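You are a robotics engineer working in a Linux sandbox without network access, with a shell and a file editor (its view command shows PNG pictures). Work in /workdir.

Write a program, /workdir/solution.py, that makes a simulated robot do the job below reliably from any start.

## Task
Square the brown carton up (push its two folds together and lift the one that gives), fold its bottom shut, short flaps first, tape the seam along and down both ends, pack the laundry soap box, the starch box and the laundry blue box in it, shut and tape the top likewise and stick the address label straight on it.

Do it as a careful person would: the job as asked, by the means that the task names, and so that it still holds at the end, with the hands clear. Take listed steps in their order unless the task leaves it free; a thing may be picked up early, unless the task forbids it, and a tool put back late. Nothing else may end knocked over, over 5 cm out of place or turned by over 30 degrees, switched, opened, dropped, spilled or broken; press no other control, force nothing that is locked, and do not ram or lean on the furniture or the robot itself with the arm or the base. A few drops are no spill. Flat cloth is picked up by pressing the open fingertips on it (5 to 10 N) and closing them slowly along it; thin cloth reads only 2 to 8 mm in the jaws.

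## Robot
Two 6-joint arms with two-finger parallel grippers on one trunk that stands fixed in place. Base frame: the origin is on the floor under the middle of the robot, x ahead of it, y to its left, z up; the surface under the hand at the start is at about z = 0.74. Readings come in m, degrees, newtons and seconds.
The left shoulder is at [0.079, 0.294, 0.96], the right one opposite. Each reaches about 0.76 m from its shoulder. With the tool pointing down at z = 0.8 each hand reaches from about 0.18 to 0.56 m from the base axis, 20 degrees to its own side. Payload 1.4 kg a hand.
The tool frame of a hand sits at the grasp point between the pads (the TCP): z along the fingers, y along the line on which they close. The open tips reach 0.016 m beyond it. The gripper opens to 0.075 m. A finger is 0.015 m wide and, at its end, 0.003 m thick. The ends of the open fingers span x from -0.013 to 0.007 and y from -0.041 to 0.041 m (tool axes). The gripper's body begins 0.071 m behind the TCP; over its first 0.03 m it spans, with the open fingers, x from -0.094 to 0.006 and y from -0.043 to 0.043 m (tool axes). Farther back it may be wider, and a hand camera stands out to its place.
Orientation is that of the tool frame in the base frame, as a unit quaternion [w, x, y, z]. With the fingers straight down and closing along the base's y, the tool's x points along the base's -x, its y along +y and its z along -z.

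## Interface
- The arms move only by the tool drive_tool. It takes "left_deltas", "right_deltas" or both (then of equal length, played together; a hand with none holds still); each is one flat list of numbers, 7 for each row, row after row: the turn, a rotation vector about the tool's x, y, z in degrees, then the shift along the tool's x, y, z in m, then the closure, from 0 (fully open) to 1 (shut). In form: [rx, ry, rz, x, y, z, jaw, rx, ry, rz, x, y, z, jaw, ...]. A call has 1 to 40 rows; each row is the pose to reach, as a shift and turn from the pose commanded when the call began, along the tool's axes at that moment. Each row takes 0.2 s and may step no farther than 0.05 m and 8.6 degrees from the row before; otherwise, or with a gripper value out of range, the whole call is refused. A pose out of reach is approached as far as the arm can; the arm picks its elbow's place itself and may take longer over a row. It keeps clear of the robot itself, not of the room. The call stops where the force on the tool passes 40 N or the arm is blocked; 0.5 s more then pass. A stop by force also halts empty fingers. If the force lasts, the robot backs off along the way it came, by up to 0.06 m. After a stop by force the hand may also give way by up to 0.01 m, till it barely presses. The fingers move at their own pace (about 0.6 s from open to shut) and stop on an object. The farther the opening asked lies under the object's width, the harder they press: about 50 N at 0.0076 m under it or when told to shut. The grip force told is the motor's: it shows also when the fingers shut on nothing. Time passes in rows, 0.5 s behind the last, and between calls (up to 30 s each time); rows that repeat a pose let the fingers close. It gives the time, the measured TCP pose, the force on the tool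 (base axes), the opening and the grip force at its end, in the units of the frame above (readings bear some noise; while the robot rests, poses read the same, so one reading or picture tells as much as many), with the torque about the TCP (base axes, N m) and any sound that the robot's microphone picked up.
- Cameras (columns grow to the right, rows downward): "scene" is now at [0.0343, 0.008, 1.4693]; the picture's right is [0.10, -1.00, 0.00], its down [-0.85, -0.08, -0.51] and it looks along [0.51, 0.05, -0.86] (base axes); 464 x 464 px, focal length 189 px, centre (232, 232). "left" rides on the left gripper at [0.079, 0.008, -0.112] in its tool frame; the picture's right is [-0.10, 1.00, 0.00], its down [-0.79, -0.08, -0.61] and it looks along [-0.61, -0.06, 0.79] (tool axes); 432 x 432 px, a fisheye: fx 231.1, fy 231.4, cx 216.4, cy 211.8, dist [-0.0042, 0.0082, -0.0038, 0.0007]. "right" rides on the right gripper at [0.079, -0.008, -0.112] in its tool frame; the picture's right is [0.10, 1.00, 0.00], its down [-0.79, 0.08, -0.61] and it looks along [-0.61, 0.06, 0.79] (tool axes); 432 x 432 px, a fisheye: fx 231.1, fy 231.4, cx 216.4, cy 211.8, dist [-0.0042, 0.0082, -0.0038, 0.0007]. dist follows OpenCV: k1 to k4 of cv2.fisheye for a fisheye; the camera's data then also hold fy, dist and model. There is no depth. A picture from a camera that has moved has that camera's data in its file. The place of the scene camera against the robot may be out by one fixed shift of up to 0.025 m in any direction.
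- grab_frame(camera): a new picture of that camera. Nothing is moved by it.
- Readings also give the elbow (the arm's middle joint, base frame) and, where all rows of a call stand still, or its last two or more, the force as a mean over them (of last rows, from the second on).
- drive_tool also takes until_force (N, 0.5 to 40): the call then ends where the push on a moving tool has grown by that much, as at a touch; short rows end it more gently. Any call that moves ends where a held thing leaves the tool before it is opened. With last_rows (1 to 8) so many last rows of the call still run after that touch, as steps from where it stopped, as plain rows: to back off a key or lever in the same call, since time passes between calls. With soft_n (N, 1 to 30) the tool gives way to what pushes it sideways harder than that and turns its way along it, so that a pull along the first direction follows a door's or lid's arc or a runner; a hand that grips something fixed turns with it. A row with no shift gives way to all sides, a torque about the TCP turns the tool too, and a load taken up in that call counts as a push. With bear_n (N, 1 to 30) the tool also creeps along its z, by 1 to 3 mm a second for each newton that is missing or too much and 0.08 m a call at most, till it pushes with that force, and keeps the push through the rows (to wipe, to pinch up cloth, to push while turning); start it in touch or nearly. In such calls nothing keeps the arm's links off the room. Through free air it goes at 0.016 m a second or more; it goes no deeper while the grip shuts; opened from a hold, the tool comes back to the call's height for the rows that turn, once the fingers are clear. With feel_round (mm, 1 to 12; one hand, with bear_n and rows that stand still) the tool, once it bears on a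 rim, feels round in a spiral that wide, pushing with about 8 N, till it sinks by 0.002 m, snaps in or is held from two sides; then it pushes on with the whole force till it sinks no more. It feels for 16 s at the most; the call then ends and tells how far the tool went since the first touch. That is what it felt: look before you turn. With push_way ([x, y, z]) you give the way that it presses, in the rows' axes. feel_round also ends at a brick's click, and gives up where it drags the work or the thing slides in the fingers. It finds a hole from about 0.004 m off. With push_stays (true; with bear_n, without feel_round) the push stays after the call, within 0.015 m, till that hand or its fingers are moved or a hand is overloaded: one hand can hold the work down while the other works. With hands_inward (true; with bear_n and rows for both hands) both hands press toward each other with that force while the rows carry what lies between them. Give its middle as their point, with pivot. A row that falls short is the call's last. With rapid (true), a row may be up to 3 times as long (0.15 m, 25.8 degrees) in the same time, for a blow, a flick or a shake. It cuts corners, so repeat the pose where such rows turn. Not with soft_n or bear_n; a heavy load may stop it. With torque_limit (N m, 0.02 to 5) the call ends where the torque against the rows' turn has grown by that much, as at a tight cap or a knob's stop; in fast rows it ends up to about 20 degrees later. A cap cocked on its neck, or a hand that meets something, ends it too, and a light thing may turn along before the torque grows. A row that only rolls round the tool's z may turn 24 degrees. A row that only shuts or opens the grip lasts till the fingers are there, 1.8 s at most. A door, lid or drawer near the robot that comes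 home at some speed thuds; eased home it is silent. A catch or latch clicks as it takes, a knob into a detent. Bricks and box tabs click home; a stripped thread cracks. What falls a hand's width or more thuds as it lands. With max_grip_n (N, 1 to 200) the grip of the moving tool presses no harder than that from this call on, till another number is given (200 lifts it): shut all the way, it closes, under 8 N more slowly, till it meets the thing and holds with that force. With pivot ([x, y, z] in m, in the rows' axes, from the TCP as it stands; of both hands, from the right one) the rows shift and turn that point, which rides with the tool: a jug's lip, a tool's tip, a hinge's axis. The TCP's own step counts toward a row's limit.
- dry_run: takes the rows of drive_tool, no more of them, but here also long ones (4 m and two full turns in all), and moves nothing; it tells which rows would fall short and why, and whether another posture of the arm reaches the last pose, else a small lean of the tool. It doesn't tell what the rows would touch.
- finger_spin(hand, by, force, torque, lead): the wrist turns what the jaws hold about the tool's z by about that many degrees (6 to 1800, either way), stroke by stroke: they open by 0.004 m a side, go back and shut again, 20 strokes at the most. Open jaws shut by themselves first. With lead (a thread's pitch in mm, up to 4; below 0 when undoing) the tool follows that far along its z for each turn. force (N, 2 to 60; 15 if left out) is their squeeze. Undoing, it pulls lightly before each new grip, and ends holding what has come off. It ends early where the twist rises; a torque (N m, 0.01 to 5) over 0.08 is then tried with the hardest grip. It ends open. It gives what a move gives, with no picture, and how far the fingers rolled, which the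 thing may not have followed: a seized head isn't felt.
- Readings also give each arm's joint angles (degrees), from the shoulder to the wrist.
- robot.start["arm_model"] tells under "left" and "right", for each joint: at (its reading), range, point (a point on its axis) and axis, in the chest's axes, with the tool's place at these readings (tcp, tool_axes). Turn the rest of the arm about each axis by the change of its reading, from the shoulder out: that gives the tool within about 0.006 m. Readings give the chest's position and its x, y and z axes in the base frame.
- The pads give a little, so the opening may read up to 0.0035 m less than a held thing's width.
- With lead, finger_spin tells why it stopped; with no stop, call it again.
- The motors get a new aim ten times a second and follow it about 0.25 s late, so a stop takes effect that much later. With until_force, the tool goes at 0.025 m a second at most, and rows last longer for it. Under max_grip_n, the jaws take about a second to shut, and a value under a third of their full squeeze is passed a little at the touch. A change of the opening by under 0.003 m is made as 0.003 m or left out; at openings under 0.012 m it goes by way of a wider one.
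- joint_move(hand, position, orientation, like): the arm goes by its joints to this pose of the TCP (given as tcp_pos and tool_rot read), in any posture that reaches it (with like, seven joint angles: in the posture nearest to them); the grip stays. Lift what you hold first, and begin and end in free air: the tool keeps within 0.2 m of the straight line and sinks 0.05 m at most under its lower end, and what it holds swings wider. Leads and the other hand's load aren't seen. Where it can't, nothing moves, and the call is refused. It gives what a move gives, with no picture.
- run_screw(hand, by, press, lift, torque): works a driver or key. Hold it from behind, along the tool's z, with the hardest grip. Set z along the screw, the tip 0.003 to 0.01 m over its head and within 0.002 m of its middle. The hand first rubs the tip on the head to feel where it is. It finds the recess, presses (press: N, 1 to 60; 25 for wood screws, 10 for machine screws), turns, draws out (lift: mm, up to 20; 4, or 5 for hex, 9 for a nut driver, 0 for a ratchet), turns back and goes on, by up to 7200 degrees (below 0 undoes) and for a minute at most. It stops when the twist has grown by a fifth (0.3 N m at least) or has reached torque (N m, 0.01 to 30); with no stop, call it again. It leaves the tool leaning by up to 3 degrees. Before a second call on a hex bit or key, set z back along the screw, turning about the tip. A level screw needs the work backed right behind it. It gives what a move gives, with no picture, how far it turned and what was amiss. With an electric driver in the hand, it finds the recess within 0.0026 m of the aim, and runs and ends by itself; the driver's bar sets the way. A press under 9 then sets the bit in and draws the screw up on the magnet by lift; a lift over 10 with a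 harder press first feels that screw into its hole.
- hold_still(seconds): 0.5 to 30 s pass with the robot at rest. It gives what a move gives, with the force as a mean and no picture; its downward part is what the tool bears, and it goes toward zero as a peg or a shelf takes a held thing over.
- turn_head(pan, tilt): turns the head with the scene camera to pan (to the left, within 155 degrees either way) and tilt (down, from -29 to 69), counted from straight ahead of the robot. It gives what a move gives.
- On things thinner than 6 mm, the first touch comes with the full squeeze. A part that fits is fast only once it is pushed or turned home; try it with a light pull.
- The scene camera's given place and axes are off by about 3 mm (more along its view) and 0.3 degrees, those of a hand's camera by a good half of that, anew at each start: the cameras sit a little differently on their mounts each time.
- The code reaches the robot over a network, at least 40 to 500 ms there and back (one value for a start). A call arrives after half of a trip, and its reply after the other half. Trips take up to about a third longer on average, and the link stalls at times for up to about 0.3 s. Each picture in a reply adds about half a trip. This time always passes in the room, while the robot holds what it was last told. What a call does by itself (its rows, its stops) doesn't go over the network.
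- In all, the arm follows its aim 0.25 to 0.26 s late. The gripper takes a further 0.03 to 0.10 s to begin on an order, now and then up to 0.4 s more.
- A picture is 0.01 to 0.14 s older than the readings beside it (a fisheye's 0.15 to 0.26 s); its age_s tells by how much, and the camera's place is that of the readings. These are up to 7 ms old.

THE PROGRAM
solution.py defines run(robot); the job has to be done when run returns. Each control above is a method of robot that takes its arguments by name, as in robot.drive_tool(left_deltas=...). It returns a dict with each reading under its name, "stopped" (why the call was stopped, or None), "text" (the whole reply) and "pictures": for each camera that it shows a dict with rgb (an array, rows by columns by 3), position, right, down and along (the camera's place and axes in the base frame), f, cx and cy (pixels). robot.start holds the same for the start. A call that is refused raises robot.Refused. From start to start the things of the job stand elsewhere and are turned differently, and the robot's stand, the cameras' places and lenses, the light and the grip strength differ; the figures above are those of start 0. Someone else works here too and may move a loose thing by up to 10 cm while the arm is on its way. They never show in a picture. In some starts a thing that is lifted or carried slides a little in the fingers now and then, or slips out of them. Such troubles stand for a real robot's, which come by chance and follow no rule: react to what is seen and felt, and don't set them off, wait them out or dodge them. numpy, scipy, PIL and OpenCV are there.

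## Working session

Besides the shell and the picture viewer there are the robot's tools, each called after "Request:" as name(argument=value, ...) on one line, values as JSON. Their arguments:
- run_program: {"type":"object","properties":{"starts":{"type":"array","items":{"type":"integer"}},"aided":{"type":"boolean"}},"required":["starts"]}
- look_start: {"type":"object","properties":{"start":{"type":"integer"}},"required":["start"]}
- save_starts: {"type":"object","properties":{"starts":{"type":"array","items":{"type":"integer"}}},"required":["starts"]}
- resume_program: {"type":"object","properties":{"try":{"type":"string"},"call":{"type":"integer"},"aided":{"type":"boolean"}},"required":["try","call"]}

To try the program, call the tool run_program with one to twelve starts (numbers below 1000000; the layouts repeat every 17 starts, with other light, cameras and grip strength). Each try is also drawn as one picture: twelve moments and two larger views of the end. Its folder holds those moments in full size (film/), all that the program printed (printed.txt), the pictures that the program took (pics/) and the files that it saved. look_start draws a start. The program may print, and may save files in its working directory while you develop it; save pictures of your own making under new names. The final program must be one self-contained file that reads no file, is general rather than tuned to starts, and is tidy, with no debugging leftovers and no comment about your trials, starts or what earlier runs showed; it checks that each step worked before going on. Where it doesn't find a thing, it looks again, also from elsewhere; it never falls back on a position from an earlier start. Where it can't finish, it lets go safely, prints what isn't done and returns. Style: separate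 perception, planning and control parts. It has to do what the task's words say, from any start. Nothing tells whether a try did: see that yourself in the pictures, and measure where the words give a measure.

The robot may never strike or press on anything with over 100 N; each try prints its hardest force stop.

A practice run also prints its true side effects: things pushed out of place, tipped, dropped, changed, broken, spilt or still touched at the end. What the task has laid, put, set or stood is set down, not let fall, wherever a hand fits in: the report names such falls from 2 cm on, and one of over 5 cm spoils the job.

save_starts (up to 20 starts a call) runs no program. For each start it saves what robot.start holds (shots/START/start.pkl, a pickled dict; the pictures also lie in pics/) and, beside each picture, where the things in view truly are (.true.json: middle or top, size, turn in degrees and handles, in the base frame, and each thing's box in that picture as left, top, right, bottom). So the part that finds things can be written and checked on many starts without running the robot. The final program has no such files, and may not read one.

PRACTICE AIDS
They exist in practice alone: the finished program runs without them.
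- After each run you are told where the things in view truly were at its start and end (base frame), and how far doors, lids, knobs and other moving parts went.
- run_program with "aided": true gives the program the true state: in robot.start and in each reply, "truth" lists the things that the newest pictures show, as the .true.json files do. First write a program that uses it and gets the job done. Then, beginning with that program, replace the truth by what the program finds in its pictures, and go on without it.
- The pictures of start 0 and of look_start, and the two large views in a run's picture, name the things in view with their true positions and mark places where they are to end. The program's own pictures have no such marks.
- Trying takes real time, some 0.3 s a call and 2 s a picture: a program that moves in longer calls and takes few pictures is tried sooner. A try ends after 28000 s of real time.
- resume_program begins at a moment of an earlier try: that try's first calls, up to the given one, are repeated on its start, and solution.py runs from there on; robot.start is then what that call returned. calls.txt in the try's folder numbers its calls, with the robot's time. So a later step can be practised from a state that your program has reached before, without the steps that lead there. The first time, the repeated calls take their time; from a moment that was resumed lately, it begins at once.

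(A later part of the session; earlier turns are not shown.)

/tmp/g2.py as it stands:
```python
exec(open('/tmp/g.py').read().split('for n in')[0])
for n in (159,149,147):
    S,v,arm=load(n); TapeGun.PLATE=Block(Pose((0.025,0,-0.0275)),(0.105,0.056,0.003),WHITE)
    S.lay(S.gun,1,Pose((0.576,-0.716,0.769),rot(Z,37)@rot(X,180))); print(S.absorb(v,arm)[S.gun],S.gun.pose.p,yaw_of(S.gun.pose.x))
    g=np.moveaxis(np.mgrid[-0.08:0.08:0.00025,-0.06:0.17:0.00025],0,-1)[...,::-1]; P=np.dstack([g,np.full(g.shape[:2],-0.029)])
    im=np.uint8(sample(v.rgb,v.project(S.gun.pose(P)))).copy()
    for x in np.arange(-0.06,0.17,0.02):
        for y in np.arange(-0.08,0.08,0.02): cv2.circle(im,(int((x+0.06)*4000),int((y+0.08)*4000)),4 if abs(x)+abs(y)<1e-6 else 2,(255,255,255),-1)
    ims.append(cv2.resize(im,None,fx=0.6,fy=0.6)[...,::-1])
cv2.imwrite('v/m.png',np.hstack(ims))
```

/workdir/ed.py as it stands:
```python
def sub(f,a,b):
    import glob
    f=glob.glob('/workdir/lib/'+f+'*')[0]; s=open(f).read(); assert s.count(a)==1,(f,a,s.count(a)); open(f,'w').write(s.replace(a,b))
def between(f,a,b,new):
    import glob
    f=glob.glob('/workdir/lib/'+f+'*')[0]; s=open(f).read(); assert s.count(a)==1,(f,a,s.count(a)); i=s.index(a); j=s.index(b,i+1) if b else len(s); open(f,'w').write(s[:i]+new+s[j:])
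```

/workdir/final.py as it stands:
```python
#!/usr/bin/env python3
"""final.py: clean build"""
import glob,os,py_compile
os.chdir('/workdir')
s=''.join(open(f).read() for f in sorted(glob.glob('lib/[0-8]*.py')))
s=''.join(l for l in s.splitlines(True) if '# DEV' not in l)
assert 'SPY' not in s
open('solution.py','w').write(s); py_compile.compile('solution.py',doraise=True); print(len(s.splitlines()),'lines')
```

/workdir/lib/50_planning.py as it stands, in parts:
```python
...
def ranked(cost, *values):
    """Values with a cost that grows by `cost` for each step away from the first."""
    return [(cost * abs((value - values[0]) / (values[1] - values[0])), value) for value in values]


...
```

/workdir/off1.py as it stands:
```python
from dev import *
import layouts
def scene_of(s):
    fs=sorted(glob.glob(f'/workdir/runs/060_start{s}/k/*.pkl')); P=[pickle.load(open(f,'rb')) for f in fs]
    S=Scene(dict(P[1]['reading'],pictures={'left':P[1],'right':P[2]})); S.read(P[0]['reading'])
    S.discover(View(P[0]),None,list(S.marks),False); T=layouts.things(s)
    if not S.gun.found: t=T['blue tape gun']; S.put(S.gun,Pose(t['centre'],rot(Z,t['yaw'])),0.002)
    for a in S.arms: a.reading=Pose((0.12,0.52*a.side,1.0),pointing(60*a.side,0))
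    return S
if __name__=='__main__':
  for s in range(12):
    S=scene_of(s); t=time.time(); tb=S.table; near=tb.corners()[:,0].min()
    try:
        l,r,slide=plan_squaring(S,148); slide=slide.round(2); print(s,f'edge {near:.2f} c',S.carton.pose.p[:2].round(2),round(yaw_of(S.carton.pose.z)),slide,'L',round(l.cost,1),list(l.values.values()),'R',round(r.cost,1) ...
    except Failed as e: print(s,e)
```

```bash
cd /workdir && cat lib/54_places.py && cat g2.py
```

```text
# ============================================================================
# Planning: where to work
# ============================================================================

WORK_PLACE, WORK_HEADING = vec(0.41, -0.15), -52
ELBOW_ROOM = 0.18   # no box is to lie nearer to the place of work
HARD_GRIP = 22   # from this cost of its best grip on, a thing is first slid to a better place


def gun_grip(gun, turn, tilt):
    """At `turn` 0 the camera rides on the handle's side, and the fingers' backs have to clear the roll."""
    along = -0.055 - 0.0015 * max(0, 10 - tilt) * (turn == 0)
    return handle_grip(turn + 180, 180 - tilt, along) if gun.way == gun.OVERTURNED else handle_grip(turn, tilt, along)


def grip_cost(scene, thing, pose, arms, grips):
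    """How hard it is for the arms to get hold of a thing at `pose` by one of the ranked grips."""
    def build(grip):
        return grip, (pose * grip, (pose * grip).backed(0.07))

    best = NO_CHOICE
    for arm in arms:
        best = choose(arm, build, Room.of(scene, arm, (thing, scene.table, *scene.arms)), Room([scene.table]), OPEN_HAND, best, grip=grips)
    return best.cost


def plan_freeing(scene, thing):
    """Slides the gun or a box that is hard to get hold of to where that is easier; there is no plan if that isn't needed or doesn't help."""
    tilts = ranked(0.5, 15, 25, 5, 35, -5, 45)
    if thing is scene.gun:
        arms, grips = [scene.right], [(cost, gun_grip(thing, turn, tilt)) for cost, tilt in tilts for turn in (0, 180)]
        point = vec(*thing.pose(ROLL)[:2], TABLE_Z + 0.055)
    else:
        arms, grips = scene.arms, [(cost + more, box_grip(thing, turn, tilt)) for cost, tilt in tilts for more, turn in box_turns(thing)]
        point = thing.pose(thing.height * Z)

    def far(pose):
        return 120 * max(0, min(norm((pose * grips[0][1]).p[:2] - arm.mount[:2]) for arm in arms) - 0.42)

    now, others, shifts = grip_cost(scene, thing, thing.pose, arms, grips), Room.of(scene, None, (thing, scene.table)), []
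    if now < HARD_GRIP:
        return NO_CHOICE
    for azimuth, distance in product(range(0, 360, 30), (0.03, 0.06, 0.1, 0.15, 0.2, 0.27)):
        way = [thing.pose.shifted(part * heading(azimuth)) for part in np.linspace(0, distance, 1 + round(distance / 0.01))]
        gaps = [others.gap(cover(thing.hull(pose))) for pose in way]
        if min(gaps) > min(gaps[0], 0.012) - 0.002 and table_margin(scene, way[-1](np.zeros((1, 3)))) > 0.05:
            cost = grip_cost(scene, thing, way[-1], arms, grips) + far(way[-1]) + 30 * distance + 8 * lack(gaps[-1], 0.04)
            shifts.append((cost, distance * heading(azimuth)))
    return plan_dragging(scene, thing, point, [(cost, shift) for cost, shift in shifts if cost < now + far(thing.pose) - 5])


def plan_gun_move(scene, goal):
    """The grip, if possible with the camera on the handle's side, by which the gun goes to one of the ranked poses `goal`."""
    def build(goal, tilt, turn, lean):
        grip = gun_grip(scene.gun, turn, tilt)
        return (leaning(grip, lean), goal), [pose.backed(back) for pose in (scene.gun.pose * leaning(grip, lean), goal * grip) for back in (0, 0.07)]

    room = Room.of(scene, scene.right, (scene.gun, scene.table, scene.left))
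    return need(choose(scene.right, build, room, hand=OPEN_HAND, goal=sorted(goal, key=lambda item: item[0])[:40], turn=ranked(6.0, 0, 180),
                       tilt=ranked(0.5, 15, 25, 5, 35, -5, 45, -15), lean=around(0, 14, 2, 8.0)), "move the tape gun")


def gun_rests(scene):
    """Ranked poses, clear of the work, from which the gun can be taken with the taping grip."""
    room, rests = Room.of(scene, None, (scene.gun, scene.table)), []
    for x, y, yaw in product(np.arange(0.26, 0.58, 0.04), np.arange(-0.74, -0.44, 0.04), range(-180, 180, 15)):
        rest = Pose((x, y, TABLE_Z + scene.gun.height), rot(Z, yaw))
        margin = scene.right.margin(rest * TAPING_GRIP, (rest * TAPING_GRIP).backed(0.07))
        if margin > 5 and table_margin(scene, scene.gun.hull(rest)[1].corners()) > 0.04:
            balls = cover(scene.gun.hull(rest))
            apart = np.linalg.norm(balls[:, :2] - WORK_PLACE, axis=1).min()
            cost = 14 * lack(margin, 15) + 20 * lack(room.gap(balls), 0.09) + 20 * lack(apart - 0.25, 0.1)
            cost += 20 * max(0, norm(rest.p[:2] - scene.right.mount[:2]) - 0.42)
            rests.append((cost + 5 * norm(rest.p - scene.gun.pose.p) + abs(wrap(yaw - yaw_of(scene.gun.pose.x))) / 100, rest))
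    return rests


Flip = namedtuple("Flip", "start grip high new_grip goal")
FLIP_GRIP = -0.1   # so near the handle's end that this swings clear of the gripper's body


def plan_gun_flip(scene):
    """The overturned gun is taken at `start` and lifted high, where it swings down in the loosened fingers; then it is laid on its plate."""
    gun, right = scene.gun, scene.right
    room, table, rests = Room.of(scene, right, (gun, scene.table, scene.left)), Room([scene.table]), gun_rests(scene)

    def lifting(grip, start, inward):
        tool = start * grip
        high = Pose(vec(*(tool.p + inward * unit(right.mount - tool.p))[:2], TABLE_Z + 0.275), rot(start.y, 12) @ tool.R)
        return (start, grip, high), [tool, tool.backed(0.07), high]

    def laying(grip, goal):
        return (grip, goal), [(goal * grip).backed(back) for back in (0, 0.07)]

    starts, flips = [(0, gun.pose)] + [(cost + 12, rest * Pose(R=rot(Y, -4) @ rot(X, 180))) for cost, rest in rests], []
    for turn in (0, 180):
        up = choose(right, partial(lifting, handle_grip(turn, 135, FLIP_GRIP)), room, table, OPEN_HAND, start=starts, inward=ranked(1.0, 0, 0.05, 0.1))
        down = choose(right, partial(laying, handle_grip(turn, 45, FLIP_GRIP)), room, table, OPEN_HAND, goal=rests)
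        if up.plan and down.plan:
            flips.append(Choice(up.cost + down.cost, right, Flip(*up.plan, *down.plan), None))
    return need(min(flips, key=lambda flip: flip.cost, default=NO_CHOICE), "turn the tape gun over")


def plan_gun_tipping(scene):
    """A fingertip pushes the gun that stands on an edge over on to its plate. The plan is the hand's way."""
    gun, best = scene.gun, POOR_CHOICE

    def build(azimuth, tilt):
        way = [tool_at(gun.pose(ROLL + back * Z) + up * Z, pointing(azimuth, tilt), TIP) for back, up in ((0.06, 0.1), (0.06, 0.035), (-0.04, 0.04))]
        return way, way

    for arm in scene.arms:
        best = choose(arm, build, Room.of(scene, arm, (gun, *scene.arms)), best=best, azimuth=around(yaw_of(-gun.pose.z), 30, 6, 0.5),
                      tilt=ranked(0.7, 12, 24, 0, 36, 48))
    return need(best, "tip the tape gun over")


def work_costs(scene, pose, end):
    """The costs of all that is done to that end of the carton at `pose`, one after the other."""
    done = {(BOTTOM, wall): 90 for wall in range(4) if end == TOP}
    opened = scene.imagine(pose, done)
    half_shut = scene.imagine(pose, {**done, **{(end, wall): 85 for wall in SHORT_WALLS}})
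    shut = scene.imagine(pose, {**done, **{(end, wall): 90 for wall in range(4)}})
    yield 14 * lack(scene.right.margin(*(gun_at(seam_of(shut.carton, end), *key) * TAPING_GRIP for key in GUN_KEYS)), 15)
    yield plan_pincer(shut, end).cost
    yield plan_anchor(shut, end).cost
    yield sum(choice.cost for choice in plan_long_flaps(half_shut, end))
    for wall in SHORT_WALLS:
        yield plan_stroke(opened, end, wall).cost
    if end == BOTTOM:
        yield sum(choice.cost for choice in plan_squeeze(shut)[1])
        return
    yield plan_label(shut).cost
    for box in scene.boxes:
        yield plan_packing(opened, box, None).cost


def plan_work_place(scene, end, plan_getting_there):
    """The choice that `plan_getting_there` gives for the pose at which the work on that end goes best."""
    room, places = Room.of(scene, None, (scene.carton, scene.table)), []
    for dx, dy, turn in product(np.arange(-0.06, 0.09, 0.02), np.arange(-0.12, 0.07, 0.03), (0, 4, -4, 8, -8)):
        pose = standing(WORK_PLACE + (dx, dy), WORK_HEADING + turn, end)
        base = Block(Pose((*pose.p[:2], TABLE_Z + 0.03), pose.R), (LENGTH, WIDTH, 0))
        cost = 25 * lack(room.gap(cover([base])), 0.06) + 12 * lack(table_margin(scene, base.corners()) + 0.04, 0.06)
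        places.append((cost + 20 * math.hypot(dx, dy) + abs(turn) / 4, pose))
    best = POOR_CHOICE
    for count, (cost, pose) in enumerate(sorted(places, key=lambda place: place[0])):
        if best.cost < max(cost, (24 if end == BOTTOM else 44) + count):
            break
        try:
            for part in work_costs(scene, pose, end):
                cost += part
                if cost > best.cost:
                    break
            else:
                choice = plan_getting_there(scene, end, pose)
                best = min(best, choice._replace(cost=cost + choice.cost), key=lambda choice: choice.cost)
        except Failed:
            continue
    return need(best, "bring the carton to a place of work")
from off1 import *
from multiprocessing import Pool
def trial(k):
    rng=np.random.default_rng(k); S=scene_of(k%12); g=S.gun; end=BOTTOM if k%2 else TOP
    S.put(S.carton,standing(vec(0.42,-0.14),-54,end),0.003); S.carton.values[SQUARE]=89
    for w in range(4):
        S.carton.values[S.carton.slot(end,w)]=88 if w in SHORT_WALLS else 52
        if end==TOP: S.carton.values[S.carton.slot(BOTTOM,w)]=90
    for b in S.boxes:
        if norm(b.pose.p[:2]-WORK_PLACE)<ELBOW_ROOM or end==TOP: S.put(b,Pose((0.4,0.4,b.pose.p[2]),b.pose.R),0.003)
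    others=Room.of(S,None,(g,S.table)); way=int(rng.random()<0.35)
    while True:
        base=g.lying(way); pose=Pose((rng.uniform(0.28,0.72),rng.uniform(-0.68,0.05),base.p[2]),rot(Z,rng.uniform(-180,180))@base.R)
        if others.gap(cover(g.hull(pose)))>0.003 and table_margin(S,pose.p[None])>0.03: break
    S.put(g,pose,0.003); log=[]; t=time.time()
    try:
        for _ in range(DRAGS):
            c=plan_freeing(S,g)
            if c.plan is None: break
            log.append((c.arm.name[0],round(c.cost),(c.plan[1].p-c.plan[0].p)[:2].round(2).tolist())); S.put(g,g.pose.shifted(c.plan[1].p-c.plan[0].p),0.003)
        if way:
            f=plan_gun_flip(S); cost=f.cost
            if f.plan.start.gap(g.pose)[0]>0.001: cost=plan_gun_move(S,[(0,f.plan.start)]).cost
        else: cost=plan_gun_move(S,gun_rests(S)).cost
        ok=True
    except Failed as e: ok=False; cost=99
    return k,ok,way,pose.p[:2].round(2),round(yaw_of(pose.x)),round(cost),log,round(time.time()-t)
DRAGS=globals().get('DRAGS',3)
if __name__=='__main__':
    ks=range(int(sys.argv[1])) if len(sys.argv)==2 else map(int,sys.argv[2:])
    with Pool(int(os.environ.get('P',4))) as p: R=p.map(trial,ks,1)
    print('ok',sum(r[1] for r in R),'of',len(R),'cost>30',sum(r[1] and r[5]>30 for r in R),'dragged',sum(bool(r[6]) for r in R),'max t',max(r[7] for r in R))
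    for r in [r for r in R if not r[1]][:int(os.environ.get('N',14))]: print(*r)
```

```bash
cd /workdir && cat > e_.py <<'E'
from ed import *
sub('54','tilt=ranked(0.5, 15, 25, 5, 35, -5, 45, -15), lean','tilt=ranked(0.5, 15, 25, 5, 35, -5, 45), lean')
E
python3 e_.py && grep -n "ranked(0.5, 15" lib/54_places.py && nproc && time OMP_NUM_THREADS=1 N=16 P=2 timeout 500 python3 g2.py 120
```

```text
31:    tilts = ranked(0.5, 15, 25, 5, 35, -5, 45)
62:                       tilt=ranked(0.5, 15, 25, 5, 35, -5, 45), lean=around(0, 14, 2, 8.0)), "move the tape gun")
2
ok 113 of 120 cost>30 0 dragged 39 max t 4
8 False 1 [ 0.71 -0.45] 104 99 [] 1
19 False 0 [ 0.42 -0.16] 101 99 [] 4
75 False 1 [0.34 0.04] 178 99 [] 1
78 False 0 [ 0.68 -0.3 ] 121 99 [] 1
86 False 0 [0.45 0.02] 44 99 [] 2
91 False 1 [ 0.49 -0.28] -105 99 [] 1
114 False 0 [ 0.55 -0.21] -23 99 [] 2
real	2m7.076s
user	3m37.109s
sys	0m3.604s
```

```bash
cd /workdir && time OMP_NUM_THREADS=1 timeout 550 python3 fake.py 6 2 2>&1 | tail -20
```

```text
6 sim 1138 calls 351 real 57 
The label covers 100% of its size on the carton and is 0.0 degrees off straight.
The label covers 100% of its size on the carton and is 0.0 degrees off straight.
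2 sim 1191 calls 365 real 73 
real	1m15.177s
user	2m11.935s
sys	0m0.263s
```

```bash
cd /workdir && ./final.py && grep -n "DEV\|SPY\|truth\|open(" solution.py; wc solution.py; diff solution.py old/clean_110.py; cp solution.py old/clean_115.py; cp -r lib old/lib_115; python3 -m pyflakes solution.py 2>&1 | head
```

```text
2928 lines
  2928  17618 149093 solution.py
1782c1782
<         place = Pose((0, side * 0.02, 0.001), rot(Z, -90))
---
>         place = Pose((0, side * 0.024, 0.001), rot(Z, -90))
1811c1811
<     along = -0.055 - 0.0015 * max(0, 10 - tilt) * (turn == 0)
---
>     along = -0.055 - 0.0007 * max(0, 10 - tilt) * (turn == 0)
1859c1859
<                        tilt=ranked(0.5, 15, 25, 5, 35, -5, 45), lean=around(0, 14, 2, 8.0)), "move the tape gun")
---
>                        tilt=ranked(0.5, 15, 25, 5, 35, -5, 45, -15), lean=around(0, 14, 2, 8.0)), "move the tape gun")
1878d1877
< FLIP_GRIP = -0.1   # so near the handle's end that this swings clear of the gripper's body
1888c1887
<         high = Pose(vec(*(tool.p + inward * unit(right.mount - tool.p))[:2], TABLE_Z + 0.275), rot(start.y, 12) @ tool.R)
---
>         high = Pose(vec(*(tool.p + inward * unit(right.mount - tool.p))[:2], TABLE_Z + 0.265), rot(start.y, 12) @ tool.R)
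1896,1897c1895,1896
<         up = choose(right, partial(lifting, handle_grip(turn, 135, FLIP_GRIP)), room, table, OPEN_HAND, start=starts, inward=ranked(1.0, 0, 0.05, 0.1))
<         down = choose(right, partial(laying, handle_grip(turn, 45, FLIP_GRIP)), room, table, OPEN_HAND, goal=rests)
---
>         up = choose(right, partial(lifting, handle_grip(turn, 135, -0.09)), room, table, OPEN_HAND, start=starts, inward=ranked(1.0, 0, 0.05, 0.1))
>         down = choose(right, partial(laying, handle_grip(turn, 45, -0.09)), room, table, OPEN_HAND, goal=rests)
2143c2142
< TRIES, DRAGS = 10, 4
---
> TRIES, DRAGS = 7, 4
python3.13: No module named pyflakes
```

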